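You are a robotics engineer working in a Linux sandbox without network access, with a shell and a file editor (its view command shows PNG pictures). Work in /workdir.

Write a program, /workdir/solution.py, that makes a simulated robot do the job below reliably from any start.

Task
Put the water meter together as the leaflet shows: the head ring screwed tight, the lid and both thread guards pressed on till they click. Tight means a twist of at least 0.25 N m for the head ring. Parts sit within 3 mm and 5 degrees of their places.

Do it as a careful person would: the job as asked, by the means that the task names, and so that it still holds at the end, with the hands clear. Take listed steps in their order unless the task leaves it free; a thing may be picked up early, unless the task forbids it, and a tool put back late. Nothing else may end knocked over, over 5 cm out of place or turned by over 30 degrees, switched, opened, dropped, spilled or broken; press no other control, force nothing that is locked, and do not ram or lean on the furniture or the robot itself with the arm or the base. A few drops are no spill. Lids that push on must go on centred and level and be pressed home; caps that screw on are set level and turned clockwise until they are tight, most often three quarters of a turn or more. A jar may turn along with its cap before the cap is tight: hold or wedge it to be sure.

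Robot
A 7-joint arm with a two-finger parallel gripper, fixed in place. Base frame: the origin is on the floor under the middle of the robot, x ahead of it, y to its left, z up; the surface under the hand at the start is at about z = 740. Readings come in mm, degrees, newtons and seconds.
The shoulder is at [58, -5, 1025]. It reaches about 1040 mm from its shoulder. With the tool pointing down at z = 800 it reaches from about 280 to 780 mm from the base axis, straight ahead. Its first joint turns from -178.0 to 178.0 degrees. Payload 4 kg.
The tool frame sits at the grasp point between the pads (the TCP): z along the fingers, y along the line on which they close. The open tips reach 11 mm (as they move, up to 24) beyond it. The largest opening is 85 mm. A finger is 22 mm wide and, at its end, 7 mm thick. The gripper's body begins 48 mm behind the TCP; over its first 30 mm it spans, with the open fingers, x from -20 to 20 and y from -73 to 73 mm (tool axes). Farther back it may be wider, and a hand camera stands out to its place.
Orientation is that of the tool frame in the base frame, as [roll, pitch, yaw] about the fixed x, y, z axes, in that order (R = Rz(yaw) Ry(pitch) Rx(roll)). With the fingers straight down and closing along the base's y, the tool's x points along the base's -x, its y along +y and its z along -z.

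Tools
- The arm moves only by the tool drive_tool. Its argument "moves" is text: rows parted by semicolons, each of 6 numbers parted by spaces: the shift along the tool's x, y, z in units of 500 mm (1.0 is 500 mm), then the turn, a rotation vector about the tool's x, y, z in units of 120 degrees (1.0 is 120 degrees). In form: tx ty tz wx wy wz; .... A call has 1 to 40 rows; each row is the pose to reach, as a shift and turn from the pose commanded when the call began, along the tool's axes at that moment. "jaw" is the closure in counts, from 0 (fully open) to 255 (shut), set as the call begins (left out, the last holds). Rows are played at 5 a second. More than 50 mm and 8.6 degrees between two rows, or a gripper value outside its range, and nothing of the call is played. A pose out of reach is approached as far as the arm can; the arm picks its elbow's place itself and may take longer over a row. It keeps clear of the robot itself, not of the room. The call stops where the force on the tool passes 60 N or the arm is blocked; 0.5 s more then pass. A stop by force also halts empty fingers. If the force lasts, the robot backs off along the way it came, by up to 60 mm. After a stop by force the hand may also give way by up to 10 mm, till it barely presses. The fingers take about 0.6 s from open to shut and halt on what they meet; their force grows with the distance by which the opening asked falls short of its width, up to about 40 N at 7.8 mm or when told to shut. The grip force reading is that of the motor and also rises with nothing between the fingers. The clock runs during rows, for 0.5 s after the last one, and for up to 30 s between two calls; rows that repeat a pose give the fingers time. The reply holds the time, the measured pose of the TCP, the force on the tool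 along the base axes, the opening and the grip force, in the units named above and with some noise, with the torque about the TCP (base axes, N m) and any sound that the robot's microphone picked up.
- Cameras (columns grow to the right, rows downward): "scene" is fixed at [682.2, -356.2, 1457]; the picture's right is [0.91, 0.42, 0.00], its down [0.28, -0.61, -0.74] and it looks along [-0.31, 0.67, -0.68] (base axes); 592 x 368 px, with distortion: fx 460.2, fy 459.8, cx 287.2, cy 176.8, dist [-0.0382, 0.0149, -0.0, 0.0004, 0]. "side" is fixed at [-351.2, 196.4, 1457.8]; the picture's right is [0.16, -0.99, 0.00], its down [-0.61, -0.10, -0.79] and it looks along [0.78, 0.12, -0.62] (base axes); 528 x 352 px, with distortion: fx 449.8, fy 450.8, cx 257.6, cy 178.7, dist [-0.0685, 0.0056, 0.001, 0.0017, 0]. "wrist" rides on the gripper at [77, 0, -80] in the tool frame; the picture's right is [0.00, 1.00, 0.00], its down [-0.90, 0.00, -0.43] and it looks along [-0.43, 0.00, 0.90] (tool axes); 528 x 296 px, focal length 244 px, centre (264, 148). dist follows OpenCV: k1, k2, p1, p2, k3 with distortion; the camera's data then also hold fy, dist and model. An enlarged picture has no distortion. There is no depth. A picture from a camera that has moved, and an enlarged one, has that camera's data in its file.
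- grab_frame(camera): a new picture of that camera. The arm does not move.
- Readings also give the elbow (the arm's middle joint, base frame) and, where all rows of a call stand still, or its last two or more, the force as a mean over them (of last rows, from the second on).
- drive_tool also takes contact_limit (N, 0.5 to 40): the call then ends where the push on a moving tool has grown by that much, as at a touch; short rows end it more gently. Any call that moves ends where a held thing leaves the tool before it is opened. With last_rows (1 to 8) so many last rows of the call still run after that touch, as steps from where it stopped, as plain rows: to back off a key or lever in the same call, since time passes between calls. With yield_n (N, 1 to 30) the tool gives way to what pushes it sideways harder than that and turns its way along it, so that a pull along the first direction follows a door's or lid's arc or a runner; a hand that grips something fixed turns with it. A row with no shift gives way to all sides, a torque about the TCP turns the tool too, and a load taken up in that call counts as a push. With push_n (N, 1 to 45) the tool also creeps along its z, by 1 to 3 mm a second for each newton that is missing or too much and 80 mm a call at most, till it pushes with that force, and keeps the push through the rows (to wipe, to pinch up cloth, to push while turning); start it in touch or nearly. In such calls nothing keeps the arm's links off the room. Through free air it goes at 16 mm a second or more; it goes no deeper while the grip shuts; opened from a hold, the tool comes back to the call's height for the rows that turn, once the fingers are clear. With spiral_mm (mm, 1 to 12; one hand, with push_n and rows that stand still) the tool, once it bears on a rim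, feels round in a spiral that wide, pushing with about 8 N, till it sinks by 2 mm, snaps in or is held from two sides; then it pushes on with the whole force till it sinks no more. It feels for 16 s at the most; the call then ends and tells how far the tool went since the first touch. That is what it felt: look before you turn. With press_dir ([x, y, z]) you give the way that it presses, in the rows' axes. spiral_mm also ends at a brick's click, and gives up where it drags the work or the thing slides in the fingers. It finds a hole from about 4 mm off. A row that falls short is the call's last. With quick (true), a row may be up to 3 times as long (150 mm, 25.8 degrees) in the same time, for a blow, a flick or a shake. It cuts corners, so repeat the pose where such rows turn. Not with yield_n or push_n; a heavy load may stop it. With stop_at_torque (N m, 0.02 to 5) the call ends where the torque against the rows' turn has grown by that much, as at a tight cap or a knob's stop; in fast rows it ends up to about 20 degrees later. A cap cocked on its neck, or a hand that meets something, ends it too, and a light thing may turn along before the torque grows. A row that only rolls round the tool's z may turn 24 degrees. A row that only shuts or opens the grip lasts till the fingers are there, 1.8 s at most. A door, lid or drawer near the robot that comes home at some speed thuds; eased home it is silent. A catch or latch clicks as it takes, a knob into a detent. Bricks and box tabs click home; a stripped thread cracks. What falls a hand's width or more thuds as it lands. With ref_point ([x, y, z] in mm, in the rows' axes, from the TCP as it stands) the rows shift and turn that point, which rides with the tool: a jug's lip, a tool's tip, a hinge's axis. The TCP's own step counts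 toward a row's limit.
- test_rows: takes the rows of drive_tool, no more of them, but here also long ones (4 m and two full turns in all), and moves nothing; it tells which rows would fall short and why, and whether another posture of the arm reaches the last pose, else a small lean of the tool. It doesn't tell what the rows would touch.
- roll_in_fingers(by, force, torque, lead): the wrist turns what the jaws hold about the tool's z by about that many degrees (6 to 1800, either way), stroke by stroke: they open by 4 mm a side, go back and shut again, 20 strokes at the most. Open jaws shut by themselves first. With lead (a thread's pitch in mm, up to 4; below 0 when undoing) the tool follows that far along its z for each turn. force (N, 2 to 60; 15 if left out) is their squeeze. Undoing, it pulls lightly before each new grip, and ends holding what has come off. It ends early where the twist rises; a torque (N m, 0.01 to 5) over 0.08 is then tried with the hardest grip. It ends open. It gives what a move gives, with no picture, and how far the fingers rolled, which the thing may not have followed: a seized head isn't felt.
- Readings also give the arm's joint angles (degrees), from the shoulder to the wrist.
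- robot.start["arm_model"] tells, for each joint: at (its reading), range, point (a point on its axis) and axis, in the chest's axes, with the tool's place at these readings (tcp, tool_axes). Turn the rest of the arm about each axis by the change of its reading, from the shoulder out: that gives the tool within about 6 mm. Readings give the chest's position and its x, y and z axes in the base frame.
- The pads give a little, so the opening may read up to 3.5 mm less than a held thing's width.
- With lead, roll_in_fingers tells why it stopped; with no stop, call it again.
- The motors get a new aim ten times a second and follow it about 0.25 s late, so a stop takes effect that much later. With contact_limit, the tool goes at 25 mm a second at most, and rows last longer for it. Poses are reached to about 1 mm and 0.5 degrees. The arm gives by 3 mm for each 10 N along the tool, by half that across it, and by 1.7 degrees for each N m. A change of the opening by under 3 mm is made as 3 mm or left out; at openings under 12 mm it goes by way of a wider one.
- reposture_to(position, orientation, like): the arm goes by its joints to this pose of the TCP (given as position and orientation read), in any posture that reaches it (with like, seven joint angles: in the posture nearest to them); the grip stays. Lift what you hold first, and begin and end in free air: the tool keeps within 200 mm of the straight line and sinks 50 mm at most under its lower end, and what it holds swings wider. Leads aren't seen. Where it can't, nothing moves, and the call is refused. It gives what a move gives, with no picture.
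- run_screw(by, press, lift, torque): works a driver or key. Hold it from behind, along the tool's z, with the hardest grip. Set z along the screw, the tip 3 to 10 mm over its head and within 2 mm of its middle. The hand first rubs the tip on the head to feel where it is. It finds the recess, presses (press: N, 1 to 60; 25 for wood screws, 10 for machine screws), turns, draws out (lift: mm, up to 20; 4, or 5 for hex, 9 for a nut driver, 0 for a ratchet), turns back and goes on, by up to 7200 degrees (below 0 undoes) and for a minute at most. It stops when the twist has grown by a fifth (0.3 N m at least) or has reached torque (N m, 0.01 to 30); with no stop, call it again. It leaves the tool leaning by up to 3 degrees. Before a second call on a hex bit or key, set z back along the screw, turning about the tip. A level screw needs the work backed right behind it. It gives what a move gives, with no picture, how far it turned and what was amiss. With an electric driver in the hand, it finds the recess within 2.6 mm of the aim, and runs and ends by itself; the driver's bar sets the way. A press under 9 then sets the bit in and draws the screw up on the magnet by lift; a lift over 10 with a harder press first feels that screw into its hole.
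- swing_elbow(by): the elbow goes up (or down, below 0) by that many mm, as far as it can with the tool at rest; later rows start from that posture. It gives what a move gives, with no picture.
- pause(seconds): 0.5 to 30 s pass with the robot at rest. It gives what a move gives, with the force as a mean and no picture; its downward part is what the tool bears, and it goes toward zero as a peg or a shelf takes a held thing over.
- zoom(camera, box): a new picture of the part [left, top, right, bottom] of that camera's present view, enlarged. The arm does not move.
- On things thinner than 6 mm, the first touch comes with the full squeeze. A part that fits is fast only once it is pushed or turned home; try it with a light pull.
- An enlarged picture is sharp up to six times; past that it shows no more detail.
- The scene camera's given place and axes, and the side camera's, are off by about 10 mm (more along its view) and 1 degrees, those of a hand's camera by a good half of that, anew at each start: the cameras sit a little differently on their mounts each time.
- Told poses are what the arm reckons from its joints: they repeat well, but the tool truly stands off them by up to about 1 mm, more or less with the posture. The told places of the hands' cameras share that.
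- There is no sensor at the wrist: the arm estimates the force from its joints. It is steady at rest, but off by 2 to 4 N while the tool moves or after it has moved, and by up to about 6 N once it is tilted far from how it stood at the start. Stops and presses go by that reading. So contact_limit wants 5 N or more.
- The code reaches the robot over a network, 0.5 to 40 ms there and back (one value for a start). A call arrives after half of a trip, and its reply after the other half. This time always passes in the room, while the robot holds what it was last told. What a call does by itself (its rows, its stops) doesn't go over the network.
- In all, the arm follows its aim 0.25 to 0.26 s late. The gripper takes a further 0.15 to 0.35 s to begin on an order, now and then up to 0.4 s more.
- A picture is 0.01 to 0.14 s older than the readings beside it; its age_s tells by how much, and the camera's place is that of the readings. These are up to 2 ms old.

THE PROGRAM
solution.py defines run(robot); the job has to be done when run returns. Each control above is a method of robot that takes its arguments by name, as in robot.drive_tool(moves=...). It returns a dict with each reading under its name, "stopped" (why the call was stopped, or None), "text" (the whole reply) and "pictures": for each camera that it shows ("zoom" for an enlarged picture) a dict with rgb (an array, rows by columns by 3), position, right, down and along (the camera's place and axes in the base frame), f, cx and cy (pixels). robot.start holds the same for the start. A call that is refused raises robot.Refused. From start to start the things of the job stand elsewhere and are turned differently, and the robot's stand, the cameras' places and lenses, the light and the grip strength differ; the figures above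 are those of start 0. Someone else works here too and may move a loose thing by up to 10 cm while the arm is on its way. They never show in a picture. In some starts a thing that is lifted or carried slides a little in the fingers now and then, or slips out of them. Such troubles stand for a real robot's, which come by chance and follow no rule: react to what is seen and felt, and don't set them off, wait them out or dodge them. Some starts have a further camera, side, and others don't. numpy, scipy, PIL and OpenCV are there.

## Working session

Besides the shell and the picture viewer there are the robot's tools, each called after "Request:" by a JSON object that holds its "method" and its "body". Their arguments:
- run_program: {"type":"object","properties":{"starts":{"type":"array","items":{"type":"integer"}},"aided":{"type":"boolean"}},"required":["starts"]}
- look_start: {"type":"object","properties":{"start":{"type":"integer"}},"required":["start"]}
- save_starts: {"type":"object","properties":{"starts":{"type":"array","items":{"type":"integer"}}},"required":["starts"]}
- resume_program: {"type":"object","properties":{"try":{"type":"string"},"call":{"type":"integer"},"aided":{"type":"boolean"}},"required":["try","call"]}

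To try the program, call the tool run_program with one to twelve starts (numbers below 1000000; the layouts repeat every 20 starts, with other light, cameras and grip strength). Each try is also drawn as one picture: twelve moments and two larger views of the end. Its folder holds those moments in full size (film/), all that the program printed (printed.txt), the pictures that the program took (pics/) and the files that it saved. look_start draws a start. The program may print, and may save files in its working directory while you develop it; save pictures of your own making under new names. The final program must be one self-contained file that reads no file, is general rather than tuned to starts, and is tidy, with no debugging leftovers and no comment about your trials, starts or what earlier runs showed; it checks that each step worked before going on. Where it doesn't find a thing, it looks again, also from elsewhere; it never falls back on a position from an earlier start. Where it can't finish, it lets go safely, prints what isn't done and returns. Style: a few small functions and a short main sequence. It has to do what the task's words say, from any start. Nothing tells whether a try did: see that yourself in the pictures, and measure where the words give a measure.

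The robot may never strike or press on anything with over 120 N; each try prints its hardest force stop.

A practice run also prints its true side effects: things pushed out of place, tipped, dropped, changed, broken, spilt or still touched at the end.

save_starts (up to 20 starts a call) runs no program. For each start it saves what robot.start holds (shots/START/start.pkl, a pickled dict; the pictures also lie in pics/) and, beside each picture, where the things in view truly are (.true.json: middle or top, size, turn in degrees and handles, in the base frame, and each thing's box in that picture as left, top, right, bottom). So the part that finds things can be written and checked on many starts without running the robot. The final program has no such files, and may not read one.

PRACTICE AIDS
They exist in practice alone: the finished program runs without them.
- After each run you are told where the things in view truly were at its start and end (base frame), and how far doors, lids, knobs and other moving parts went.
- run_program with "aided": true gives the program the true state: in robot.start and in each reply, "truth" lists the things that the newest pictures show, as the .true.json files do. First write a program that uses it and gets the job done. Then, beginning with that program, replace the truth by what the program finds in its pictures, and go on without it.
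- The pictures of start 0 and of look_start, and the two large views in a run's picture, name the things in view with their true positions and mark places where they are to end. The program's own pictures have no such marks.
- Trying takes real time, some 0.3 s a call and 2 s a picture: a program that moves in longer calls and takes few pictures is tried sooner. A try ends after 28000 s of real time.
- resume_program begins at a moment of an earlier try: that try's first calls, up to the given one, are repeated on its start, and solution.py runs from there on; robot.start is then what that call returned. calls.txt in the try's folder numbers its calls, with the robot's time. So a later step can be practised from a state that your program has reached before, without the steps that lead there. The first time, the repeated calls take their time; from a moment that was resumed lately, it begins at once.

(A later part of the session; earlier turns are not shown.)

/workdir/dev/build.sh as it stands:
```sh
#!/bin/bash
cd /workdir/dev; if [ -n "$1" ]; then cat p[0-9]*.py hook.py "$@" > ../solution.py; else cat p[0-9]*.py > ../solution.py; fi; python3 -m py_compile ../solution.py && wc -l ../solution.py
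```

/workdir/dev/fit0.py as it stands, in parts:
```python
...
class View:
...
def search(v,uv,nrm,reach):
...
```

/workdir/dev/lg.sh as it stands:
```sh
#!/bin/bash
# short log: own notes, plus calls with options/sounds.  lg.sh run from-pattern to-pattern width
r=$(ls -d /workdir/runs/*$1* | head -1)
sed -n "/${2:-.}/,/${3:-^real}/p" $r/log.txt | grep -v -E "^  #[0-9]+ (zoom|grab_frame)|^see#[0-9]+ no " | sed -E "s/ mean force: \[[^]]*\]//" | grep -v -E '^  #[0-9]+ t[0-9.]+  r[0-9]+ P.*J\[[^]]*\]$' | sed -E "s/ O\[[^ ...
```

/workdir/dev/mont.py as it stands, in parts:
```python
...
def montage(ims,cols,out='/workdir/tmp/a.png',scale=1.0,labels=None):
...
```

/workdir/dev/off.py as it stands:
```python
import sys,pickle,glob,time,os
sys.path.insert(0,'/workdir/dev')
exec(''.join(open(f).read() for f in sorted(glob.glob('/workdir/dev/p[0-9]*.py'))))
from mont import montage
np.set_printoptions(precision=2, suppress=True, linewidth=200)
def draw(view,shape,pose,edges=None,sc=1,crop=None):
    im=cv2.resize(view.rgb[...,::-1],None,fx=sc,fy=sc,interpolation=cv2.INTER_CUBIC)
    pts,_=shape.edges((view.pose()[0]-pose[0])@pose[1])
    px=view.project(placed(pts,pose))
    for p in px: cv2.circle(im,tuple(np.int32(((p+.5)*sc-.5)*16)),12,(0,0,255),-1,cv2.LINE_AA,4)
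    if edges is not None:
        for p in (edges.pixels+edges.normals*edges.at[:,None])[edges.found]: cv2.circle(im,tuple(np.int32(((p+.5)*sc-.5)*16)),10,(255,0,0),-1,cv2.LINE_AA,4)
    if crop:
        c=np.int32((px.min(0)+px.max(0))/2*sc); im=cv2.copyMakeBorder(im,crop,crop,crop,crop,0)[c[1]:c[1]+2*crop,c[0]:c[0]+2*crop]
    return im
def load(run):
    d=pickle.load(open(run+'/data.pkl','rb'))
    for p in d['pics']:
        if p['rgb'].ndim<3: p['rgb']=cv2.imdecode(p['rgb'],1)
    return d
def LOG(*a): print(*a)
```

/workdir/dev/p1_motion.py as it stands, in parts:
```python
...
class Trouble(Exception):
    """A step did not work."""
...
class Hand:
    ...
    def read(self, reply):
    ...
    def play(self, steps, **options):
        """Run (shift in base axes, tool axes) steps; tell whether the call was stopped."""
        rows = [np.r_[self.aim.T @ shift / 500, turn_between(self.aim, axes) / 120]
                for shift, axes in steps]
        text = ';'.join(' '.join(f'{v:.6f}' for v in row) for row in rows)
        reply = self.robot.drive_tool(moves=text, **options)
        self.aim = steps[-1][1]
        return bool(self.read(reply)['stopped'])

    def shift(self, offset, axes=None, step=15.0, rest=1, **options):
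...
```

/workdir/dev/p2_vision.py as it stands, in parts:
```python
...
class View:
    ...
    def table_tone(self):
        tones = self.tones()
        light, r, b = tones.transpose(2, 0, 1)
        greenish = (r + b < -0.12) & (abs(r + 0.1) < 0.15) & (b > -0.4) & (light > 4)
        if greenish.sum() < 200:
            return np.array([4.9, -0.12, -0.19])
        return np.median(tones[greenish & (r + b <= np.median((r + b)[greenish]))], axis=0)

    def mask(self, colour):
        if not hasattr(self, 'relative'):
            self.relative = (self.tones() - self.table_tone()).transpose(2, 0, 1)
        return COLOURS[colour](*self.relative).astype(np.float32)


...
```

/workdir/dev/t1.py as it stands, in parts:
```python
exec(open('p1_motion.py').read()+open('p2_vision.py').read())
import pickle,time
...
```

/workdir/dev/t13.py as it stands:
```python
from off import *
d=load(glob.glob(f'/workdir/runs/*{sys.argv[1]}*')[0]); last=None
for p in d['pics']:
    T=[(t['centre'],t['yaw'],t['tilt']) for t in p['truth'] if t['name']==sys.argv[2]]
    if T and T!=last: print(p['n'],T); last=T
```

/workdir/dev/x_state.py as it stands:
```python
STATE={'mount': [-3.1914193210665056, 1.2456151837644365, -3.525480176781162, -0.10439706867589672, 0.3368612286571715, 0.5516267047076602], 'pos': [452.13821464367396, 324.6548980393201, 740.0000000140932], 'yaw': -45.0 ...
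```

View /workdir/runs/027_start3/film.png

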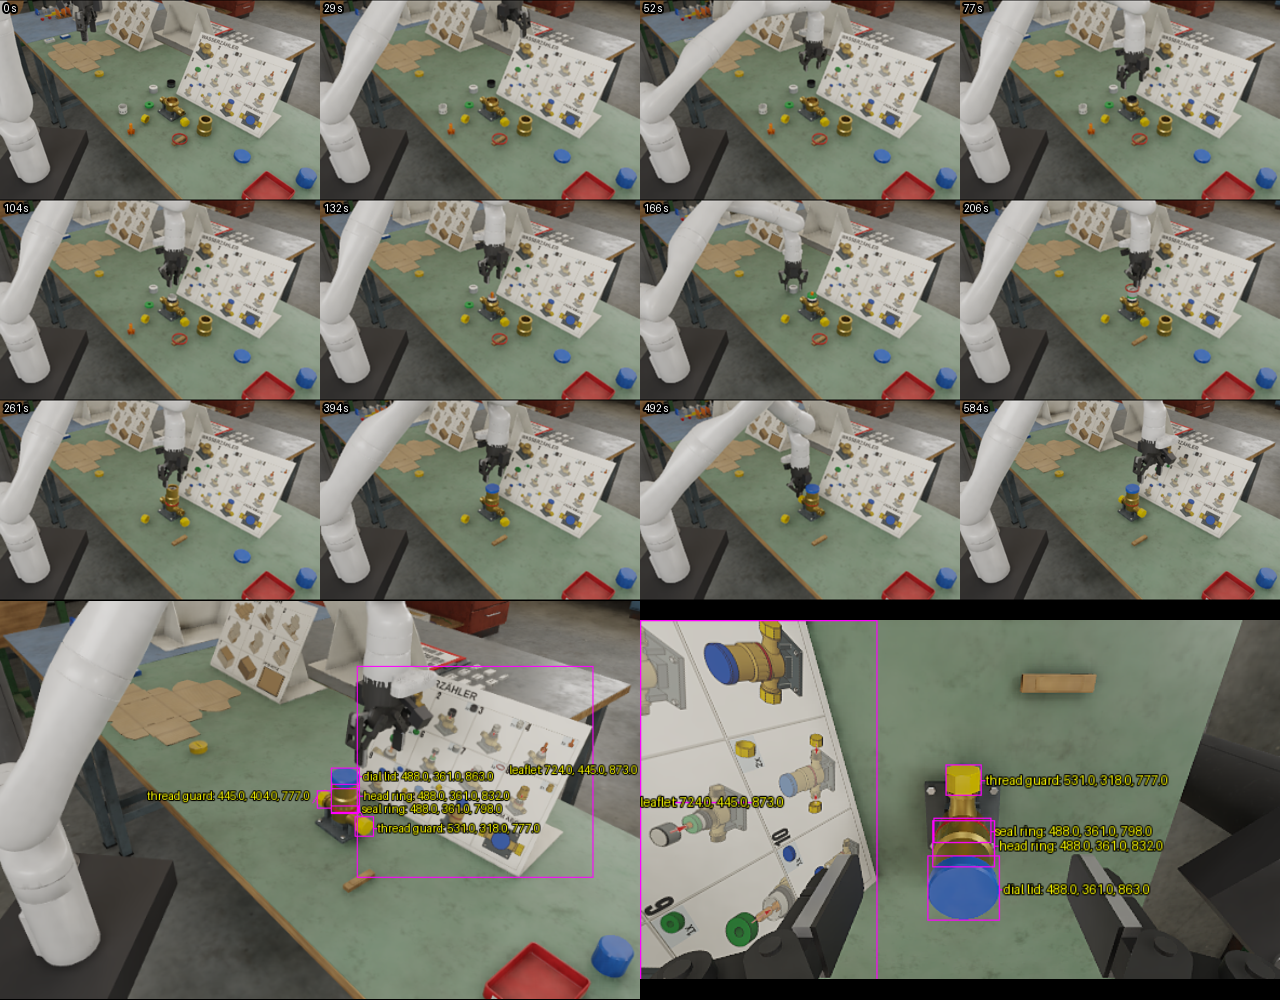

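```bash
cd /workdir/dev; for s in 3 4 5 6; do echo == $s; grep -E "TROUBLE|^real|CRASH" ../runs/027_start$s/log.txt | cut -c1-150; done; ./lg.sh 027_start6 "fit_part impeller" | head -60; python3 t13.py 027_start6 impeller
```

```text
== 3
real 506 cpu 12
== 4
real 488 cpu 12
== 5
TROUBLE that is not the housing see_housing<calibrate<find_housing
real 504 cpu 12
== 6
TROUBLE the housing is not in view see_housing<calibrate<find_housing
TROUBLE the housing is not in view see_housing<calibrate<find_housing
TROUBLE the impeller is not in the fingers check_grip<carry<stack
real 127 cpu 8
== fit_part impeller # 79
-> choose_grasp (-106, 'pitch', 15)
 #80 {'jaw': 178} r1 P[487.6, 502, 901.4] F[-0.7, -0.1, 1.9] op25.6 g0.1
see#82 ok impeller pick [350.3 712.7 740.1] d [ 1.1 -0.5 0.1 ] rot [-0. 0. -0.4] tilt 0.0 sup 0.8 col False T[351, 713, 763], 0)
 #83 {'cl': 6} r4 P[348.8, 707, 823.3] F[-0.1, 0.7, 0.5] op25.6 g0.2
see#84 ok impeller pick [350.7 712.6 740.1] d [-0.0 0.4 0.1] rot [-0. 0. -0.0] tilt 0.0 sup 0.8 T[351, 713, 763], 0)
 #85 {'cl': 6} r3 P[348.6, 706.7, 796.1] F[-0.9, 0, 1.2] op25.6 g0.1
see#86 ok impeller pick [350.5 712.3 740.1] d [ 0.3 -0.1 0.1] rot [-0. 0. -0.0] tilt 0.0 sup 0.8 T[351, 713, 763], 0)
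 #87 {'jaw': 229} r1 P[348.5, 706.8, 796.4] F[-0.9, 0, 1.2] op11.5 g17.8
 #88 r7 P[347.3, 706.9, 896.9] F[-1.1, 0.5, -0.5] op7.9 g0.2 stopped in row 7: the held thing left the tool; the commanded pose is now the measured one
TROUBLE the impeller is not in the fingers check_grip
== recover impeller # 89
 #90 {'jaw': 196} r1 P[490.5, 496.8, 897.4] F[1, 1.5, 1.2] op19.2 g0.1
END
real 127 cpu 8
2 [([351.0, 713.0, 763.0], 151.0, 0)]
92 [([390.0, 674.0, 755.0], -134.0, 90)]
```

View /workdir/runs/027_start6/film.png

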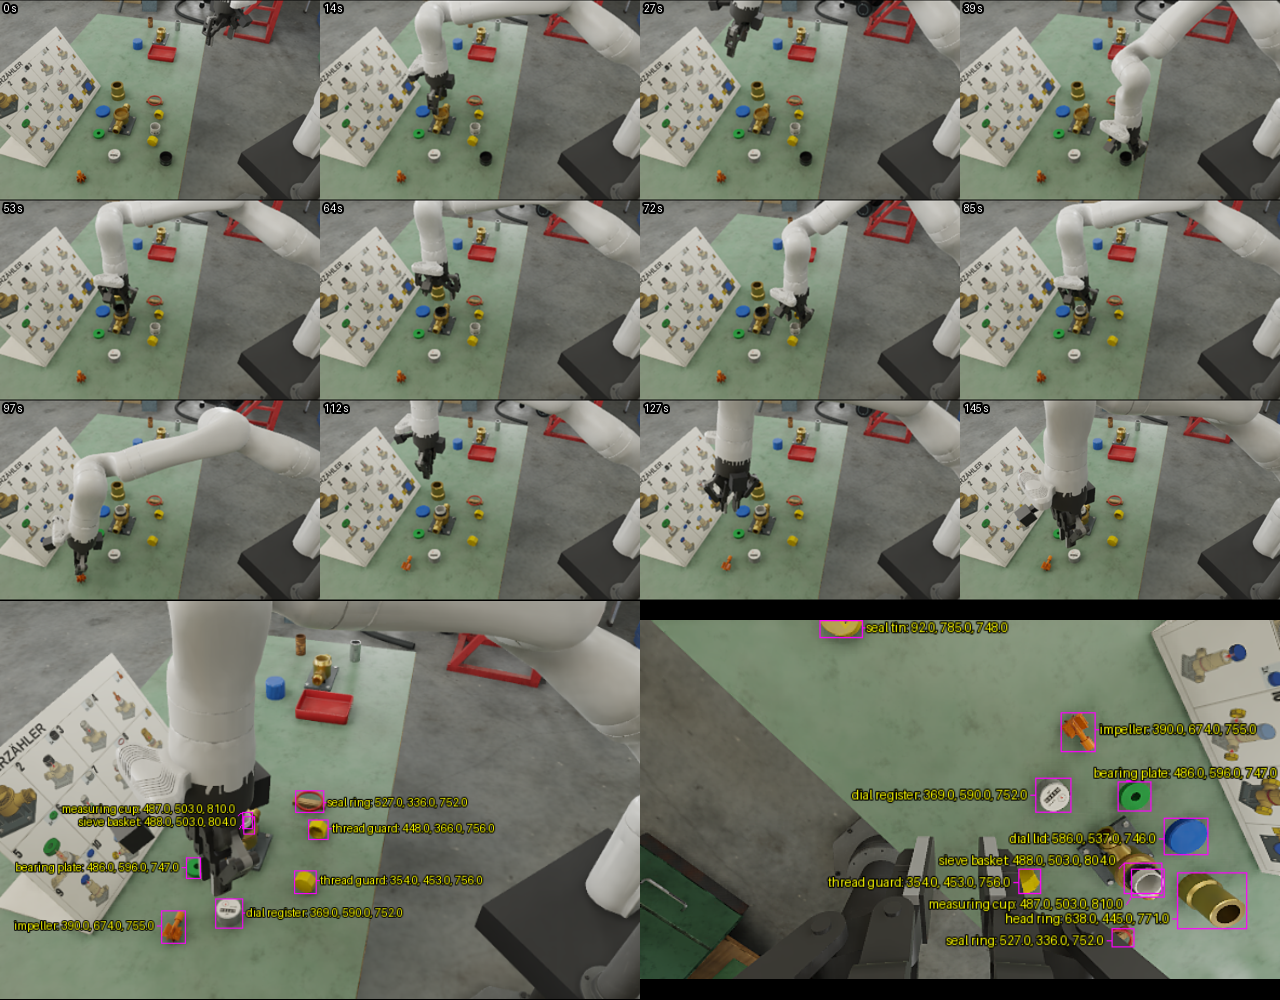

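```bash
cd /workdir/dev; cat sf.py off.py t13.py; cat state.sh x_res.py
```

```text
from off import *
# sf.py run[,run] patterns [cols]
ims=[];lab=[]
for run in sys.argv[1].split(','):
  pat=sys.argv[2].split(',') if len(sys.argv)>2 else ['']
  d=load(glob.glob(f'/workdir/runs/*{run}')[0]); parts={p.name:p.shape for p in PARTS}
  for i,tag,pose in d['fits']:
    n=d['pics'][i]['n']
    if not any((p in tag if not p.isdigit() else int(p)==n) for p in pat): continue
    sh=next((s for n,s in parts.items() if tag.startswith(n)),HOUSING)
    v=View(d['pics'][i],d['mount']); ims.append(draw(v,sh,pose,crop=150)); lab.append(f"{n} {tag}")
montage(ims[:30],int(sys.argv[3]) if len(sys.argv)>3 else 5,labels=lab)
import sys,pickle,glob,time,os
sys.path.insert(0,'/workdir/dev')
exec(''.join(open(f).read() for f in sorted(glob.glob('/workdir/dev/p[0-9]*.py'))))
from mont import montage
np.set_printoptions(precision=2, suppress=True, linewidth=200)
def draw(view,shape,pose,edges=None,sc=1,crop=None):
    im=cv2.resize(view.rgb[...,::-1],None,fx=sc,fy=sc,interpolation=cv2.INTER_CUBIC)
    pts,_=shape.edges((view.pose()[0]-pose[0])@pose[1])
    px=view.project(placed(pts,pose))
    for p in px: cv2.circle(im,tuple(np.int32(((p+.5)*sc-.5)*16)),12,(0,0,255),-1,cv2.LINE_AA,4)
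    if edges is not None:
        for p in (edges.pixels+edges.normals*edges.at[:,None])[edges.found]: cv2.circle(im,tuple(np.int32(((p+.5)*sc-.5)*16)),10,(255,0,0),-1,cv2.LINE_AA,4)
    if crop:
        c=np.int32((px.min(0)+px.max(0))/2*sc); im=cv2.copyMakeBorder(im,crop,crop,crop,crop,0)[c[1]:c[1]+2*crop,c[0]:c[0]+2*crop]
    return im
def load(run):
    d=pickle.load(open(run+'/data.pkl','rb'))
    for p in d['pics']:
        if p['rgb'].ndim<3: p['rgb']=cv2.imdecode(p['rgb'],1)
    return d
def LOG(*a): print(*a)
from off import *
d=load(glob.glob(f'/workdir/runs/*{sys.argv[1]}*')[0]); last=None
for p in d['pics']:
    T=[(t['centre'],t['yaw'],t['tilt']) for t in p['truth'] if t['name']==sys.argv[2]]
    if T and T!=last: print(p['n'],T); last=T
#!/bin/bash
python3 - <<F
import pickle,glob,numpy as np
d=pickle.load(open(glob.glob('/workdir/runs/$1*')[0]+'/data.pkl','rb')); H=d['housing']
open('/workdir/dev/x_state.py','w').write('STATE='+repr(dict(mount=d['mount'].tolist(),pos=H[0].tolist(),yaw=float(np.degrees(np.arctan2(H[1][1,0],H[1][0,0])))))+'\n')
F
def restore(robot,run,top):
    d=pickle.load(open(f'/workdir/runs/{run}/data.pkl','rb')) if 0 else STATE
    hand=Hand(robot)
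    if 'wrist' not in robot.start.get('pictures',{}): robot.start['pictures']=robot.grab_frame(camera='wrist')['pictures']
    b=G['bench']=Bench.__new__(Bench); b.hand=hand; b.eye=Eye(hand); b.eye.mount[:]=d['mount']; b.housing=(np.array(d['pos']),turn(Z*d['yaw'])); b.top=TABLE+top; b.places={}
    pos,axes=b.housing; b.back=axes[:,1]*np.sign(axes[:,1]@(pos-SHOULDER)); b.leaflet,b.leaflet_width=(pos+130*b.back,turn((bearing(b.back)-90)*Z)),500
    return b
def tr(b,name,tag=''):
    b.eye.zoom(b.housing[0]+70*Z,55); G['robot'].fits.append((len(G['robot'].pics)-1,'x '+tag,b.housing))
    LOG('TRUE',tag,[(t['centre'],t['tilt']) for t in G['robot'].truth if t['name']==name])
```

```bash
cd /workdir/dev; python3 - <<'E'
s=open('p1_motion.py').read()
s=s.replace("""        return bool(self.read(reply)['stopped'])
""","""        stopped = self.read(reply)['stopped'] or ''
        if 'left the tool' in stopped:
            raise Trouble('a part slipped out of the fingers')
        return bool(stopped)
""")
open('p1_motion.py','w').write(s)
E
./build.sh x_log.py; grep -h "left the tool" ../runs/*/log.txt | cut -c1-250 | head
```

```text
1183 ../solution.py
  #88 t101.7  r7 P[347.3, 706.9, 896.9] O[-180.0, -14.9, 73.4] F[-1.1, 0.5, -0.5] M[-0.14, -0.22, 0.16] op7.9 g0.2 J[63, 63, -16, 33, 14, 70, 2] stopped in row 7: the held thing left the tool; the commanded pose is now the measured one
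```

Request:
{"method": "run_program", "body": {"starts": [7,8,9,10,11,12,13,14], "aided": true}}

```text
start 7: the program ran to its end; ended at 574 s after 364 calls; force stops 0; side effects: none; picture: runs/028_start7/film.png
truly, at the start (base frame, mm): sieve basket middle [498.0, 380.0, 752.0], turned 115.0 degrees; measuring cup middle [342.0, 749.0, 755.0], turned -62.0 degrees; impeller middle [303.0, 421.0, 763.0], turned 12.0 degrees; bearing plate middle [223.0, 562.0, 747.0], turned 15.0 degrees; dial register middle [368.0, 602.0, 752.0], turned -133.0 degrees; seal ring middle [456.0, 265.0, 752.0], turned -45.0 degrees; head ring middle [277.0, 229.0, 771.0], turned -31.0 degrees; dial lid middle [611.0, 274.0, 746.0], turned 168.0 degrees; thread guard middle [248.0, 384.0, 756.0], turned -137.0 degrees; thread guard middle [417.0, 307.0, 756.0], turned -97.0 degrees
truly, at the end (base frame, mm): sieve basket middle [417.0, 432.0, 804.0], turned 101.0 degrees; measuring cup middle [417.0, 431.0, 810.0], turned -27.0 degrees; impeller middle [417.0, 432.0, 821.0], turned 59.0 degrees; bearing plate middle [417.0, 432.0, 828.0], turned 30.0 degrees; dial register middle [417.0, 431.0, 847.0], turned -107.0 degrees; seal ring middle [417.0, 431.0, 798.0], turned 46.0 degrees; head ring middle [417.0, 431.0, 832.0], turned 16.0 degrees; dial lid middle [417.0, 431.0, 863.0], turned -127.0 degrees; thread guard middle [374.0, 474.0, 777.0], turned -136.0 degrees; thread guard middle [460.0, 388.0, 777.0], turned 46.0 degrees; leaflet middle [661.0, 555.0, 873.0], turned -43.0 degrees
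truly, parts that move: brown mailer right inner wall turns from 90 (shut) to 0 (open) degrees: 0 at the start, 0 to 0 on the way, 0 at the end; brown mailer right wall top turns from 90 (shut) to 0 (open) degrees: 0 at the start, 0 to 0 on the way, 0 at the end; brown mailer right lid wing turns from 90 (shut) to 0 (open) degrees: 0 at the start, 0 to 0 on the way, 0 at the end; brown mailer right back ear turns from 90 (shut) to 0 (open) degrees: 0 at the start, 0 to 0 on the way, 0 at the end; brown mailer right outer wall turns from 90 (shut) to 0 (open) degrees: -0 at the start, -0 to -0 on the way, -0 at the end

start 8: the program ran to its end; ended at 578 s after 363 calls; force stops 0; side effects: none; picture: runs/028_start8/film.png
truly, at the start (base frame, mm): sieve basket middle [116.0, 476.0, 752.0], turned -162.0 degrees; measuring cup middle [286.0, 582.0, 755.0], turned 137.0 degrees; impeller middle [361.0, 661.0, 763.0], turned 146.0 degrees; bearing plate middle [147.0, 649.0, 747.0], turned 164.0 degrees; dial register middle [489.0, 530.0, 752.0], turned -44.0 degrees; seal ring middle [421.0, 302.0, 752.0], turned -46.0 degrees; head ring middle [474.0, 392.0, 771.0], turned 124.0 degrees; dial lid middle [622.0, 264.0, 746.0], turned -55.0 degrees; thread guard middle [285.0, 396.0, 756.0], turned -119.0 degrees; thread guard middle [334.0, 300.0, 756.0], turned -85.0 degrees
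truly, at the end (base frame, mm): sieve basket middle [381.0, 467.0, 804.0], turned -158.0 degrees; measuring cup middle [382.0, 466.0, 810.0], turned 161.0 degrees; impeller middle [382.0, 466.0, 821.0], turned -148.0 degrees; bearing plate middle [382.0, 467.0, 828.0], turned 169.0 degrees; dial register middle [382.0, 466.0, 847.0], turned 11.0 degrees; seal ring middle [382.0, 466.0, 798.0], turned 59.0 degrees; head ring middle [382.0, 467.0, 832.0], turned 159.0 degrees; dial lid middle [382.0, 467.0, 863.0], turned 10.0 degrees; thread guard middle [339.0, 510.0, 777.0], turned -137.0 degrees; thread guard middle [425.0, 424.0, 777.0], turned 48.0 degrees; leaflet middle [596.0, 637.0, 873.0], turned -44.0 degrees
truly, parts that move: brown mailer right inner wall turns from 90 (shut) to 0 (open) degrees: 0 at the start, 0 to 0 on the way, 0 at the end; brown mailer right wall top turns from 90 (shut) to 0 (open) degrees: 0 at the start, 0 to 0 on the way, 0 at the end; brown mailer right outer wall turns from 90 (shut) to 0 (open) degrees: -0 at the start, -0 to -0 on the way, -0 at the end; brown mailer right back ear turns from 90 (shut) to 0 (open) degrees: 0 at the start, 0 to 0 on the way, 0 at the end; brown mailer right front ear turns from 90 (shut) to 0 (open) degrees: -0 at the start, -0 to -0 on the way, -0 at the end

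start 9: the program ran to its end; ended at 549 s after 339 calls; force stops 0; side effects: none; picture: runs/028_start9/film.png
truly, at the start (base frame, mm): sieve basket middle [396.0, 520.0, 752.0], turned -15.0 degrees; measuring cup middle [252.0, 390.0, 755.0], turned 68.0 degrees; impeller middle [363.0, 385.0, 763.0], turned 37.0 degrees; bearing plate middle [237.0, 276.0, 747.0], turned -86.0 degrees; dial register middle [447.0, 454.0, 752.0], turned 99.0 degrees; seal ring middle [491.0, 159.0, 752.0], turned -45.0 degrees; head ring middle [612.0, 284.0, 771.0], turned -116.0 degrees; dial lid middle [434.0, 66.0, 746.0], turned -62.0 degrees; thread guard middle [362.0, 257.0, 756.0], turned -111.0 degrees; thread guard middle [334.0, 196.0, 756.0], turned -126.0 degrees
truly, at the end (base frame, mm): sieve basket middle [453.0, 326.0, 804.0], turned 19.0 degrees; measuring cup middle [453.0, 326.0, 810.0], turned 93.0 degrees; impeller middle [453.0, 325.0, 821.0], turned 7.0 degrees; bearing plate middle [453.0, 326.0, 828.0], turned -51.0 degrees; dial register middle [453.0, 325.0, 847.0], turned 145.0 degrees; seal ring middle [452.0, 326.0, 798.0], turned 51.0 degrees; head ring middle [453.0, 325.0, 832.0], turned -52.0 degrees; dial lid middle [453.0, 325.0, 863.0], turned 12.0 degrees; thread guard middle [410.0, 368.0, 777.0], turned 45.0 degrees; thread guard middle [495.0, 282.0, 777.0], turned -135.0 degrees; leaflet middle [697.0, 503.0, 873.0], turned -42.0 degrees
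truly, parts that move: brown mailer right inner wall turns from 90 (shut) to 0 (open) degrees: 0 at the start, 0 to 0 on the way, 0 at the end; brown mailer right wall top turns from 90 (shut) to 0 (open) degrees: 0 at the start, 0 to 0 on the way, 0 at the end

start 10: the program ran to its end; ended at 618 s after 386 calls; force stops 0; side effects: none; picture: runs/028_start10/film.png
truly, at the start (base frame, mm): sieve basket middle [599.0, -288.0, 752.0], turned 146.0 degrees; measuring cup middle [306.0, -62.0, 755.0], turned -161.0 degrees; impeller middle [393.0, 155.0, 763.0], turned -38.0 degrees; bearing plate middle [521.0, -246.0, 747.0], turned -44.0 degrees; dial register middle [560.0, -5.0, 752.0], turned 157.0 degrees; seal ring middle [408.0, -284.0, 752.0], turned -91.0 degrees; head ring middle [623.0, -464.0, 771.0], turned 52.0 degrees; dial lid middle [483.0, -407.0, 746.0], turned 131.0 degrees; thread guard middle [447.0, 28.0, 756.0], turned -136.0 degrees; thread guard middle [328.0, -148.0, 756.0], turned -136.0 degrees; scrap tray middle [450.0, -625.0, 754.0], turned -90.0 degrees
truly, at the end (base frame, mm): sieve basket middle [500.0, -141.0, 804.0], turned -144.0 degrees; measuring cup middle [500.0, -141.0, 810.0], turned -100.0 degrees; impeller middle [500.0, -140.0, 821.0], turned -39.0 degrees; bearing plate middle [500.0, -141.0, 828.0], turned 86.0 degrees; dial register middle [500.0, -140.0, 847.0], turned -153.0 degrees; seal ring middle [500.0, -140.0, 798.0], turned -7.0 degrees; head ring middle [500.0, -140.0, 832.0], turned 142.0 degrees; dial lid middle [500.0, -140.0, 863.0], turned -142.0 degrees; thread guard middle [500.0, -80.0, 777.0], turned 6.0 degrees; thread guard middle [500.0, -201.0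, 777.0], turned 1.0 degrees; leaflet middle [788.0, -63.0, 873.0], turned -92.0 degrees
truly, parts that move: brown mailer right inner wall turns from 90 (shut) to 0 (open) degrees: 0 at the start, 0 to 0 on the way, 0 at the end; brown mailer right wall top turns from 90 (shut) to 0 (open) degrees: 0 at the start, 0 to 0 on the way, 0 at the end; brown mailer right outer wall turns from 90 (shut) to 0 (open) degrees: -0 at the start, -0 to -0 on the way, -0 at the end; brown mailer right front ear turns from 90 (shut) to 0 (open) degrees: -0 at the start, -0 to -0 on the way, -0 at the end; brown mailer right back ear turns from 90 (shut) to 0 (open) degrees: 0 at the start, 0 to 0 on the way, 0 at the end

start 11: the program ran to its end; ended at 155 s after 125 calls; force stops 0; side effects: none; picture: runs/028_start11/film.png
truly, at the start (base frame, mm): sieve basket middle [299.0, 723.0, 752.0], turned -150.0 degrees; measuring cup middle [269.0, 566.0, 755.0], turned -95.0 degrees; impeller middle [590.0, 494.0, 763.0], turned -36.0 degrees; bearing plate middle [221.0, 513.0, 747.0], turned 45.0 degrees; dial register middle [625.0, 385.0, 752.0], turned 172.0 degrees; seal ring middle [492.0, 369.0, 752.0], turned -41.0 degrees; head ring middle [418.0, 304.0, 771.0], turned -92.0 degrees; dial lid middle [538.0, 628.0, 746.0], turned -37.0 degrees; thread guard middle [407.0, 468.0, 756.0], turned -137.0 degrees; thread guard middle [333.0, 426.0, 756.0], turned -84.0 degrees
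truly, at the end (base frame, mm): sieve basket middle [452.0, 538.0, 804.0], turned -95.0 degrees; measuring cup middle [452.0, 537.0, 810.0], turned -71.0 degrees; impeller middle [452.0, 538.0, 821.0], turned 58.0 degrees; bearing plate middle [221.0, 513.0, 747.0], turned 45.0 degrees; dial register middle [625.0, 385.0, 752.0], turned 172.0 degrees; seal ring middle [492.0, 369.0, 752.0], turned -41.0 degrees; head ring middle [418.0, 304.0, 771.0], turned -92.0 degrees; dial lid middle [538.0, 628.0, 746.0], turned -37.0 degrees; thread guard middle [407.0, 468.0, 756.0], turned -137.0 degrees; thread guard middle [333.0, 426.0, 756.0], turned -84.0 degrees; seal tin middle [57.0, 820.0, 748.0], turned -45.0 degrees; brown mailer right inner wall middle [-20.0, 889.0, 741.0], turned to 0.0 degrees (shut 90.0, open 0.0)
truly, parts that move: brown mailer right inner wall turns from 90 (shut) to 0 (open) degrees: 0 at the start, 0 to 0 on the way, 0 at the end; brown mailer right wall top turns from 90 (shut) to 0 (open) degrees: 0 at the start, 0 to 0 on the way, 0 at the end; brown mailer right back ear turns from 90 (shut) to 0 (open) degrees: 0 at the start, 0 to 0 on the way, 0 at the end; brown mailer right outer wall turns from 90 (shut) to 0 (open) degrees: -0 at the start, -0 to -0 on the way, -0 at the end; brown mailer right lid wing turns from 90 (shut) to 0 (open) degrees: 0 at the start, 0 to 0 on the way, 0 at the end
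Stopped, because the impeller is not where it was expected. Not fitted: impeller, bearing plate, dial register, seal ring, head ring, dial lid, thread guard, second thread guard

start 12: the program ran to its end; ended at 609 s after 363 calls; force stops 0; side effects: none; picture: runs/028_start12/film.png
truly, at the start (base frame, mm): sieve basket middle [599.0, 370.0, 752.0], turned 148.0 degrees; measuring cup middle [321.0, 723.0, 755.0], turned 138.0 degrees; impeller middle [670.0, 411.0, 763.0], turned 88.0 degrees; bearing plate middle [362.0, 611.0, 747.0], turned -49.0 degrees; dial register middle [249.0, 542.0, 752.0], turned 63.0 degrees; seal ring middle [527.0, 265.0, 752.0], turned -45.0 degrees; head ring middle [596.0, 477.0, 771.0], turned -40.0 degrees; dial lid middle [809.0, 314.0, 746.0], turned -75.0 degrees; thread guard middle [340.0, 427.0, 756.0], turned -127.0 degrees; thread guard middle [393.0, 402.0, 756.0], turned -92.0 degrees
truly, at the end (base frame, mm): sieve basket middle [487.0, 432.0, 804.0], turned 171.0 degrees; measuring cup middle [487.0, 432.0, 810.0], turned 172.0 degrees; impeller middle [487.0, 432.0, 821.0], turned 161.0 degrees; bearing plate middle [487.0, 432.0, 828.0], turned -24.0 degrees; dial register middle [488.0, 431.0, 847.0], turned 78.0 degrees; seal ring middle [488.0, 432.0, 798.0], turned 40.0 degrees; head ring middle [488.0, 431.0, 833.0], turned 50.0 degrees; dial lid middle [488.0, 431.0, 863.0], turned 30.0 degrees; thread guard middle [531.0, 389.0, 777.0], turned 44.0 degrees; thread guard middle [445.0, 474.0, 777.0], turned -134.0 degrees; leaflet middle [696.0, 649.0, 873.0], turned -42.0 degrees
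truly, parts that move: brown mailer right inner wall turns from 90 (shut) to 0 (open) degrees: 0 at the start, 0 to 0 on the way, 0 at the end; brown mailer right lid wing turns from 90 (shut) to 0 (open) degrees: 0 at the start, 0 to 0 on the way, 0 at the end; brown mailer right outer wall turns from 90 (shut) to 0 (open) degrees: -0 at the start, -0 to -0 on the way, -0 at the end; brown mailer right front ear turns from 90 (shut) to 0 (open) degrees: -0 at the start, -0 to -0 on the way, -0 at the end

start 13: the program ran to its end; ended at 263 s after 211 calls; force stops 0; side effects: wm head on the floor; picture: runs/028_start13/film.png
truly, at the start (base frame, mm): sieve basket middle [559.0, 358.0, 752.0], turned -107.0 degrees; measuring cup middle [440.0, 496.0, 755.0], turned -137.0 degrees; impeller middle [411.0, 121.0, 763.0], turned -56.0 degrees; bearing plate middle [246.0, 351.0, 747.0], turned -45.0 degrees; dial register middle [191.0, 424.0, 752.0], turned -143.0 degrees; seal ring middle [456.0, 195.0, 752.0], turned -45.0 degrees; head ring middle [542.0, 242.0, 771.0], turned -159.0 degrees; dial lid middle [501.0, 456.0, 746.0], turned -55.0 degrees; thread guard middle [247.0, 277.0, 756.0], turned -71.0 degrees; thread guard middle [310.0, 258.0, 756.0], turned -93.0 degrees
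truly, at the end (base frame, mm): sieve basket middle [417.0, 360.0, 804.0], turned -53.0 degrees; measuring cup middle [416.0, 360.0, 810.0], turned -102.0 degrees; impeller middle [415.0, 359.0, 822.0], turned 9.0 degrees; bearing plate middle [416.0, 360.0, 828.0], turned -20.0 degrees; dial register middle [415.0, 358.0, 847.0], turned -128.0 degrees; seal ring middle [417.0, 361.0, 798.0], turned 40.0 degrees; head ring middle [2001.0, 1483.0, 28.0], turned -79.0 degrees; dial lid middle [501.0, 456.0, 746.0], turned -55.0 degrees; thread guard middle [247.0, 277.0, 756.0], turned -71.0 degrees; thread guard middle [310.0, 258.0, 756.0], turned -93.0 degrees; seal tin middle [21.0, 643.0, 748.0], turned -45.0 degrees; brown mailer right inner wall middle [-55.0, 713.0, 741.0], turned to 0.0 degrees (shut 90.0, open 0.0); brown mailer right wall top middle [-80.0, 738.0, 741.0], turned to 0.0 degrees (shut 90.0, open 0.0)
truly, parts that move: brown mailer right inner wall turns from 90 (shut) to 0 (open) degrees: 0 at the start, 0 to 0 on the way, 0 at the end; brown mailer right wall top turns from 90 (shut) to 0 (open) degrees: 0 at the start, 0 to 0 on the way, 0 at the end
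Stopped, because a part slipped out of the fingers. Not fitted: head ring, dial lid, thread guard, second thread guard

start 14: the program ran to its end; ended at 655 s after 409 calls; force stops 0; side effects: none; picture: runs/028_start14/film.png
truly, at the start (base frame, mm): sieve basket middle [356.0, 228.0, 752.0], turned -131.0 degrees; measuring cup middle [489.0, 267.0, 755.0], turned -133.0 degrees; impeller middle [435.0, 150.0, 763.0], turned -51.0 degrees; bearing plate middle [571.0, 464.0, 747.0], turned 60.0 degrees; dial register middle [230.0, 563.0, 752.0], turned 48.0 degrees; seal ring middle [526.0, 197.0, 752.0], turned -49.0 degrees; head ring middle [357.0, 410.0, 771.0], turned 64.0 degrees; dial lid middle [603.0, 280.0, 746.0], turned -162.0 degrees; thread guard middle [320.0, 335.0, 756.0], turned -98.0 degrees; thread guard middle [400.0, 263.0, 756.0], turned -110.0 degrees; seal tin middle [92.0, 643.0, 748.0], turned -45.0 degrees; brown mailer right inner wall middle [16.0, 713.0, 741.0], turned to 0.0 degrees (shut 90.0, open 0.0)
truly, at the end (base frame, mm): sieve basket middle [489.0, 360.0, 804.0], turned -65.0 degrees; measuring cup middle [489.0, 361.0, 810.0], turned -78.0 degrees; impeller middle [488.0, 361.0, 821.0], turned 7.0 degrees; bearing plate middle [488.0, 361.0, 828.0], turned 116.0 degrees; dial register middle [488.0, 361.0, 847.0], turned 64.0 degrees; seal ring middle [488.0, 360.0, 798.0], turned -32.0 degrees; head ring middle [488.0, 361.0, 832.0], turned 87.0 degrees; dial lid middle [488.0, 361.0, 863.0], turned -127.0 degrees; thread guard middle [445.0, 403.0, 777.0], turned 45.0 degrees; thread guard middle [531.0, 318.0, 777.0], turned -139.0 degrees; leaflet middle [706.0, 540.0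, 873.0], turned -45.0 degrees
truly, parts that move: brown mailer right inner wall turns from 90 (shut) to 0 (open) degrees: 0 at the start, 0 to 0 on the way, 0 at the end; brown mailer right wall top turns from 90 (shut) to 0 (open) degrees: 0 at the start, 0 to 0 on the way, 0 at the end; brown mailer right outer wall turns from 90 (shut) to 0 (open) degrees: -0 at the start, -0 to -0 on the way, -0 at the end; brown mailer right back ear turns from 90 (shut) to 0 (open) degrees: 0 at the start, 0 to 0 on the way, 0 at the end; brown mailer right front ear turns from 90 (shut) to 0 (open) degrees: -0 at the start, -0 to -0 on the way, -0 at the end
```

```bash
cd /workdir/dev; for s in 7 8 9 10 11 12 13 14; do echo == $s; grep -E "TROUBLE|CRASH|seal_is_down False|left the tool" ../runs/028_start$s/log.txt | cut -c1-170; done; ./lg.sh 028_start11 "fit_part impeller" | tail -22; ./lg.sh 028_start13 "fit_part head" | head -20;  python3 t13.py 028_start13 'head ring'
```

```text
== 7
TROUBLE the housing is not in view see_housing<calibrate<find_housing
== 8
== 9
== 10
TROUBLE the sieve basket is not where it was expected pick
  #201 t267.1  r8 P[619.5, -462.7, 886.5] O[-179.9, -9.9, 0.2] F[0.8, 0.4, -1.3] M[0.01, 0.04, -0.04] op46.8 g0.2 J[-47, 64, -19, 32, 11, 78, 38] stopped in row 5: the he
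TROUBLE a part slipped out of the fingers play<shift<go<rise
== 11
TROUBLE the impeller is not where it was expected see_seated
== 12
== 13
  #178 t226.8  r16 P[465.7, 315.0, 931.8] O[-179.9, -0.1, 109.8] F[0.1, -0.9, 0.6] M[0.17, -0.04, 0.13] op46.9 g0.1 J[46, 33, 14, 83, -9, 65, 79] stopped in row 9: the he
TROUBLE a part slipped out of the fingers play<travel<move<carry
== 14
TROUBLE that is not the housing see_housing<calibrate<find_housing
TROUBLE the bearing plate is not where it was expected pick
-> seal_is_down False
  #297 t493.1  r11 P[425.4, 423.4, 909.8] O[-180.0, 15.0, 135.3] F[-1.6, -0.7, -0.4] M[-0.02, -0.39, 0.07] op24.0 g0.2 J[45, 45, -24, 71, 32, 74, 61] heard: thud stopped 
TROUBLE a part slipped out of the fingers play<travel<move<carry
== fit_part impeller # 78
-> choose_grasp (-139, 'pitch', 5)
 #79 {'jaw': 178} r1 P[451.9, 538.2, 900.7] F[0.2, -0.2, -1.1] op25.9 g0.1
see#81 ok impeller pick [589.0 494.1 740.1] d [0.4 0.3 0.1 ] rot [-0. 0. -0.0] tilt 0.0 sup 0.9 T[590, 494, 763], 0)
 #82 {'cl': 6} r4 P[586.8, 491.9, 823.1] F[-1, -0.2, -1.5] op25.9 g0.0
see#83 ok impeller pick [589.2 493.6 740.1] d [0.2 0.4 0.1] rot [-0. 0. 0.1] tilt 0.0 sup 0.8 T[590, 494, 763], 0)
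 #84 {'cl': 6} r3 P[588.2, 492.1, 797] F[-0.4, -0.7, -0.6] op25.9 g0.1
see#85 ok impeller pick [589.5 493.9 740.2 ] d [-0.4 -0.0 0.2 ] rot [-0. 0. -0.1] tilt 0.0 sup 0.8 T[590, 494, 763], 0)
 #86 {'jaw': 229} r1 P[588.2, 492.1, 797] F[-0.3, -0.6, -0.6] op11.5 g18.2
see#90 ok impeller see_held [451.1 537.4 841.2] d [-0.1 -0.0 0.4 ] rot [-0.3 0.5 -0.2 ] tilt 0.8 sup 0.7 T[452, 537, 864], 1)
see#92 ok impeller see_held [451.8 537.5 828.5] d [-0.2 -0.2 -0.2] rot [0.0 0.1 0.3] tilt 0.0 sup 0.7 T[452, 537, 852], 1)
 #94 {'cl': 6} r12 P[453.2, 536.2, 854.6] F[-0.5, -0.1, -0.6] op11.5 g18.8
-> insert [ 0.0 -0.1 -0.2]
 #95 {'jaw': 184} r1 P[453.3, 536.2, 853.4] F[0.1, -0.7, -1.3] op23.6 g0.1
 #98 {'jaw': 1} r1 P[452.2, 537.3, 920.2] F[-1.2, 0, -0.2] op85.1 g0.0
TROUBLE the impeller is not where it was expected see_seated
see#99 NO impeller see_seated [451.6 538.0 798.5] d [-0.4 0. 0.5] rot [0.2 0.3 0. ] tilt 0.4 sup 0.7 col False T[452, 538, 821], 0)
== recover impeller # 99
 #100 {'jaw': 1} r1 P[452.2, 537.3, 920.2] F[-1.3, 0, -0.1] op85.1 g0.1
END
real 116 cpu 8
== fit_part head ring # 166
-> choose_grasp (-110, 'pitch', 0)
 #167 {'jaw': 64} r1 P[417.2, 360.7, 889.7] F[-0.3, -0.8, 0.1] op63.7 g0.1
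see#171 ok head ring pick [541.8 242.1 740.1] d [-0.5 -0.3 0.1 ] sup 0.9 T[542, 242, 771], 0)
 #172 {'cl': 6} r4 P[541.7, 242.1, 835.5] F[-1.7, -0.6, -0.7] op63.7 g0.0
see#173 ok head ring pick [541.7 242.1 740.2] d [ 0. -0.0 0.2] sup 0.9 T[542, 242, 771], 0)
 #174 {'cl': 6} r4 P[541.6, 241.5, 796.6] F[0.7, -1.7, -0.7] op63.7 g0.1
see#175 ok head ring pick [541.8 242.1 740.3] d [-0.0 0.1 0.3] sup 0.9 col False T[542, 242, 771], 0)
 #176 {'jaw': 115} r1 P[541.7, 241.6, 796.8] F[0.3, -1.6, -0.8] op49.3 g20.0
 #178 r16 P[465.7, 315, 931.8] F[0.1, -0.9, 0.6] op46.9 g0.1 stopped in row 9: the held thing left the tool; the commanded pose is now the measured one
TROUBLE a part slipped out of the fingers play
== recover head ring # 178
 #179 {'jaw': 79} r1 P[465.6, 315.3, 931.8] F[-0.4, -2.1, -0.1] op58.8 g0.0
 #180 r15 P[500.7, 349.8, 979.9] F[2.7, -1.6, 0.4] op58.8 g0.0 heard: thud, thud, thud
END
real 207 cpu 10
2 [([542.0, 242.0, 771.0], -159.0, 0)]
181 [([1439.0, 1307.0, 28.0], 120.0, 95)]
182 [([1431.0, 1323.0, 28.0], 127.0, 95)]
184 [([1462.0, 1613.0, 28.0], 53.0, 95)]
185 [([1472.0, 1627.0, 28.0], 54.0, 95)]
187 [([1784.0, 1730.0, 28.0], -12.0, 95)]
188 [([1795.0, 1727.0, 28.0], -11.0, 95)]
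189 [([1801.0, 1725.0, 28.0], -7.0, 95)]
191 [([1982.0, 1554.0, 28.0], 121.0, 95)]
192 [([1984.0, 1550.0, 28.0], 126.0, 95)]
194 [([2001.0, 1483.0, 28.0], -79.0, 95)]
```

View /workdir/runs/028_start13/film.png

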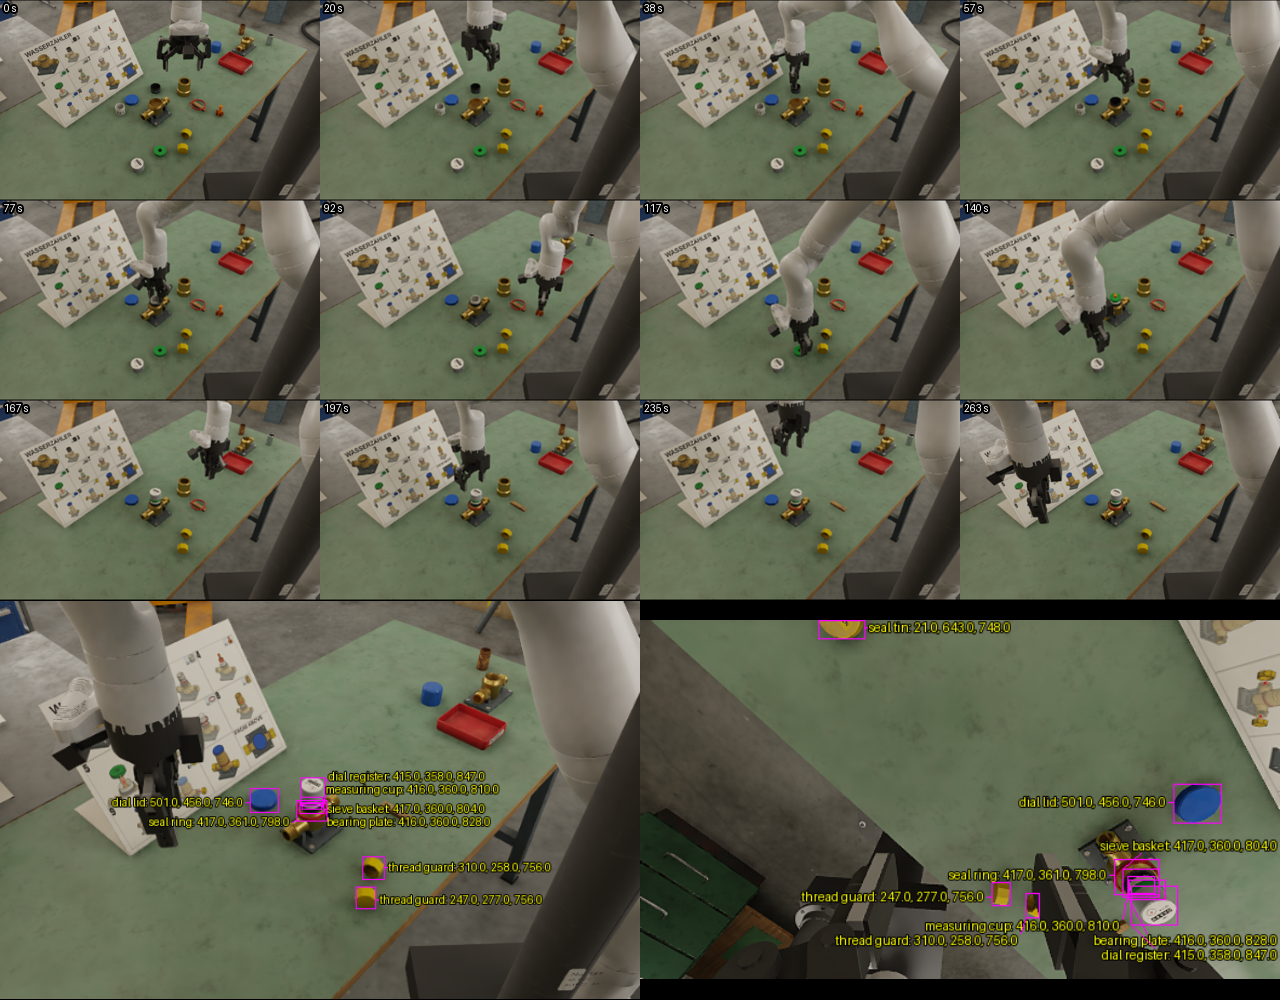

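```bash
cd /workdir/dev; cat mont.py; cat > t20.py <<'E'
from off import *
import re
ims=[];lab=[]
for run in sorted(glob.glob('/workdir/runs/02[678]*')):
    L=open(run+'/log.txt').read().split('\n'); ns=[]
    for i,l in enumerate(L):
        if l.startswith('TROUBLE') and ('housing' in l or 'see_seated' in l): ns.append((int(re.search(r'#(\d+)',L[i-1]).group(1)),l))
    if not ns: continue
    d=load(run)
    for n,l in ns:
        p=[p for p in d['pics'] if p['n']==n][0]; v=View(p,np.zeros(6))
        im=v.rgb[...,::-1].copy(); m=v.mask('gold' if 'housing' in l else 'orange')>0
        cs,_=cv2.findContours(np.uint8(m),cv2.RETR_LIST,cv2.CHAIN_APPROX_NONE); cv2.drawContours(im,cs,-1,(255,0,255),1)
        ims.append(cv2.resize(im,(300,300))); lab.append(f"{run[-7:]} {n} {l[12:30]}"); print(run,n,l,v.table_tone(),v.rgb.shape)
montage(ims,5,labels=lab)
E
python3 t20.py
```

```text
import sys,cv2,numpy as np
def montage(ims,cols,out='/workdir/tmp/a.png',scale=1.0,labels=None):
    ims=[cv2.resize(i,None,fx=scale,fy=scale,interpolation=cv2.INTER_CUBIC if scale>1 else cv2.INTER_AREA) if scale!=1 else i.copy() for i in ims]
    h=max(i.shape[0] for i in ims); w=max(i.shape[1] for i in ims)
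    rows=(len(ims)+cols-1)//cols
    o=np.zeros((rows*h,cols*w,3),np.uint8)
    for k,i in enumerate(ims):
        if labels: cv2.putText(i,str(labels[k]),(3,14),0,0.5,(0,255,255),1)
        o[k//cols*h:k//cols*h+i.shape[0],k%cols*w:k%cols*w+i.shape[1]]=i
    cv2.imwrite(out,o)
if __name__=='__main__':
    cols=int(sys.argv[1]); sc=float(sys.argv[2]); fs=sys.argv[3:]
    montage([cv2.imread(f) for f in fs],cols,scale=sc,labels=[f.split('/')[-1][:-4] for f in fs])
/workdir/runs/026_start1 3 TROUBLE that is not the housing see_housing<find_housing<__init__<bi [ 4.95 -0.15 -0.15] (296, 528, 3)
/workdir/runs/026_start1 6 TROUBLE that is not the housing see_housing<find_housing<__init__<bi [ 4.98 -0.16 -0.16] (296, 528, 3)
/workdir/runs/026_start1 7 TROUBLE that is not the housing see_housing<find_housing<__init__<bi [ 5.07 -0.17 -0.15] (296, 528, 3)
/workdir/runs/026_start1 10 TROUBLE that is not the housing see_housing<find_housing<__init__<bi [ 5.04 -0.15 -0.14] (296, 528, 3)
/workdir/runs/026_start1 23 TROUBLE the housing is not in view see_housing<calibrate<find_housing [ 4.91 -0.15 -0.15] (296, 528, 3)
/workdir/runs/026_start2 13 TROUBLE the housing is not in view see_housing<calibrate<find_housing [ 4.81 -0.11 -0.17] (296, 528, 3)
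/workdir/runs/027_start5 7 TROUBLE that is not the housing see_housing<calibrate<find_housing [ 4.81 -0.14 -0.17] (296, 528, 3)
/workdir/runs/027_start6 13 TROUBLE the housing is not in view see_housing<calibrate<find_housing [ 4.78 -0.12 -0.2 ] (296, 528, 3)
/workdir/runs/027_start6 15 TROUBLE the housing is not in view see_housing<calibrate<find_housing [ 4.71 -0.14 -0.22] (296, 528, 3)
/workdir/runs/028_start11 99 TROUBLE the impeller is not where it was expected see_seated [ 4.78 -0.12 -0.2 ] (296, 528, 3)
/workdir/runs/028_start14 7 TROUBLE that is not the housing see_housing<calibrate<find_housing [ 4.82 -0.1  -0.23] (296, 528, 3)
/workdir/runs/028_start7 13 TROUBLE the housing is not in view see_housing<calibrate<find_housing [ 4.91 -0.1  -0.19] (296, 528, 3)
```

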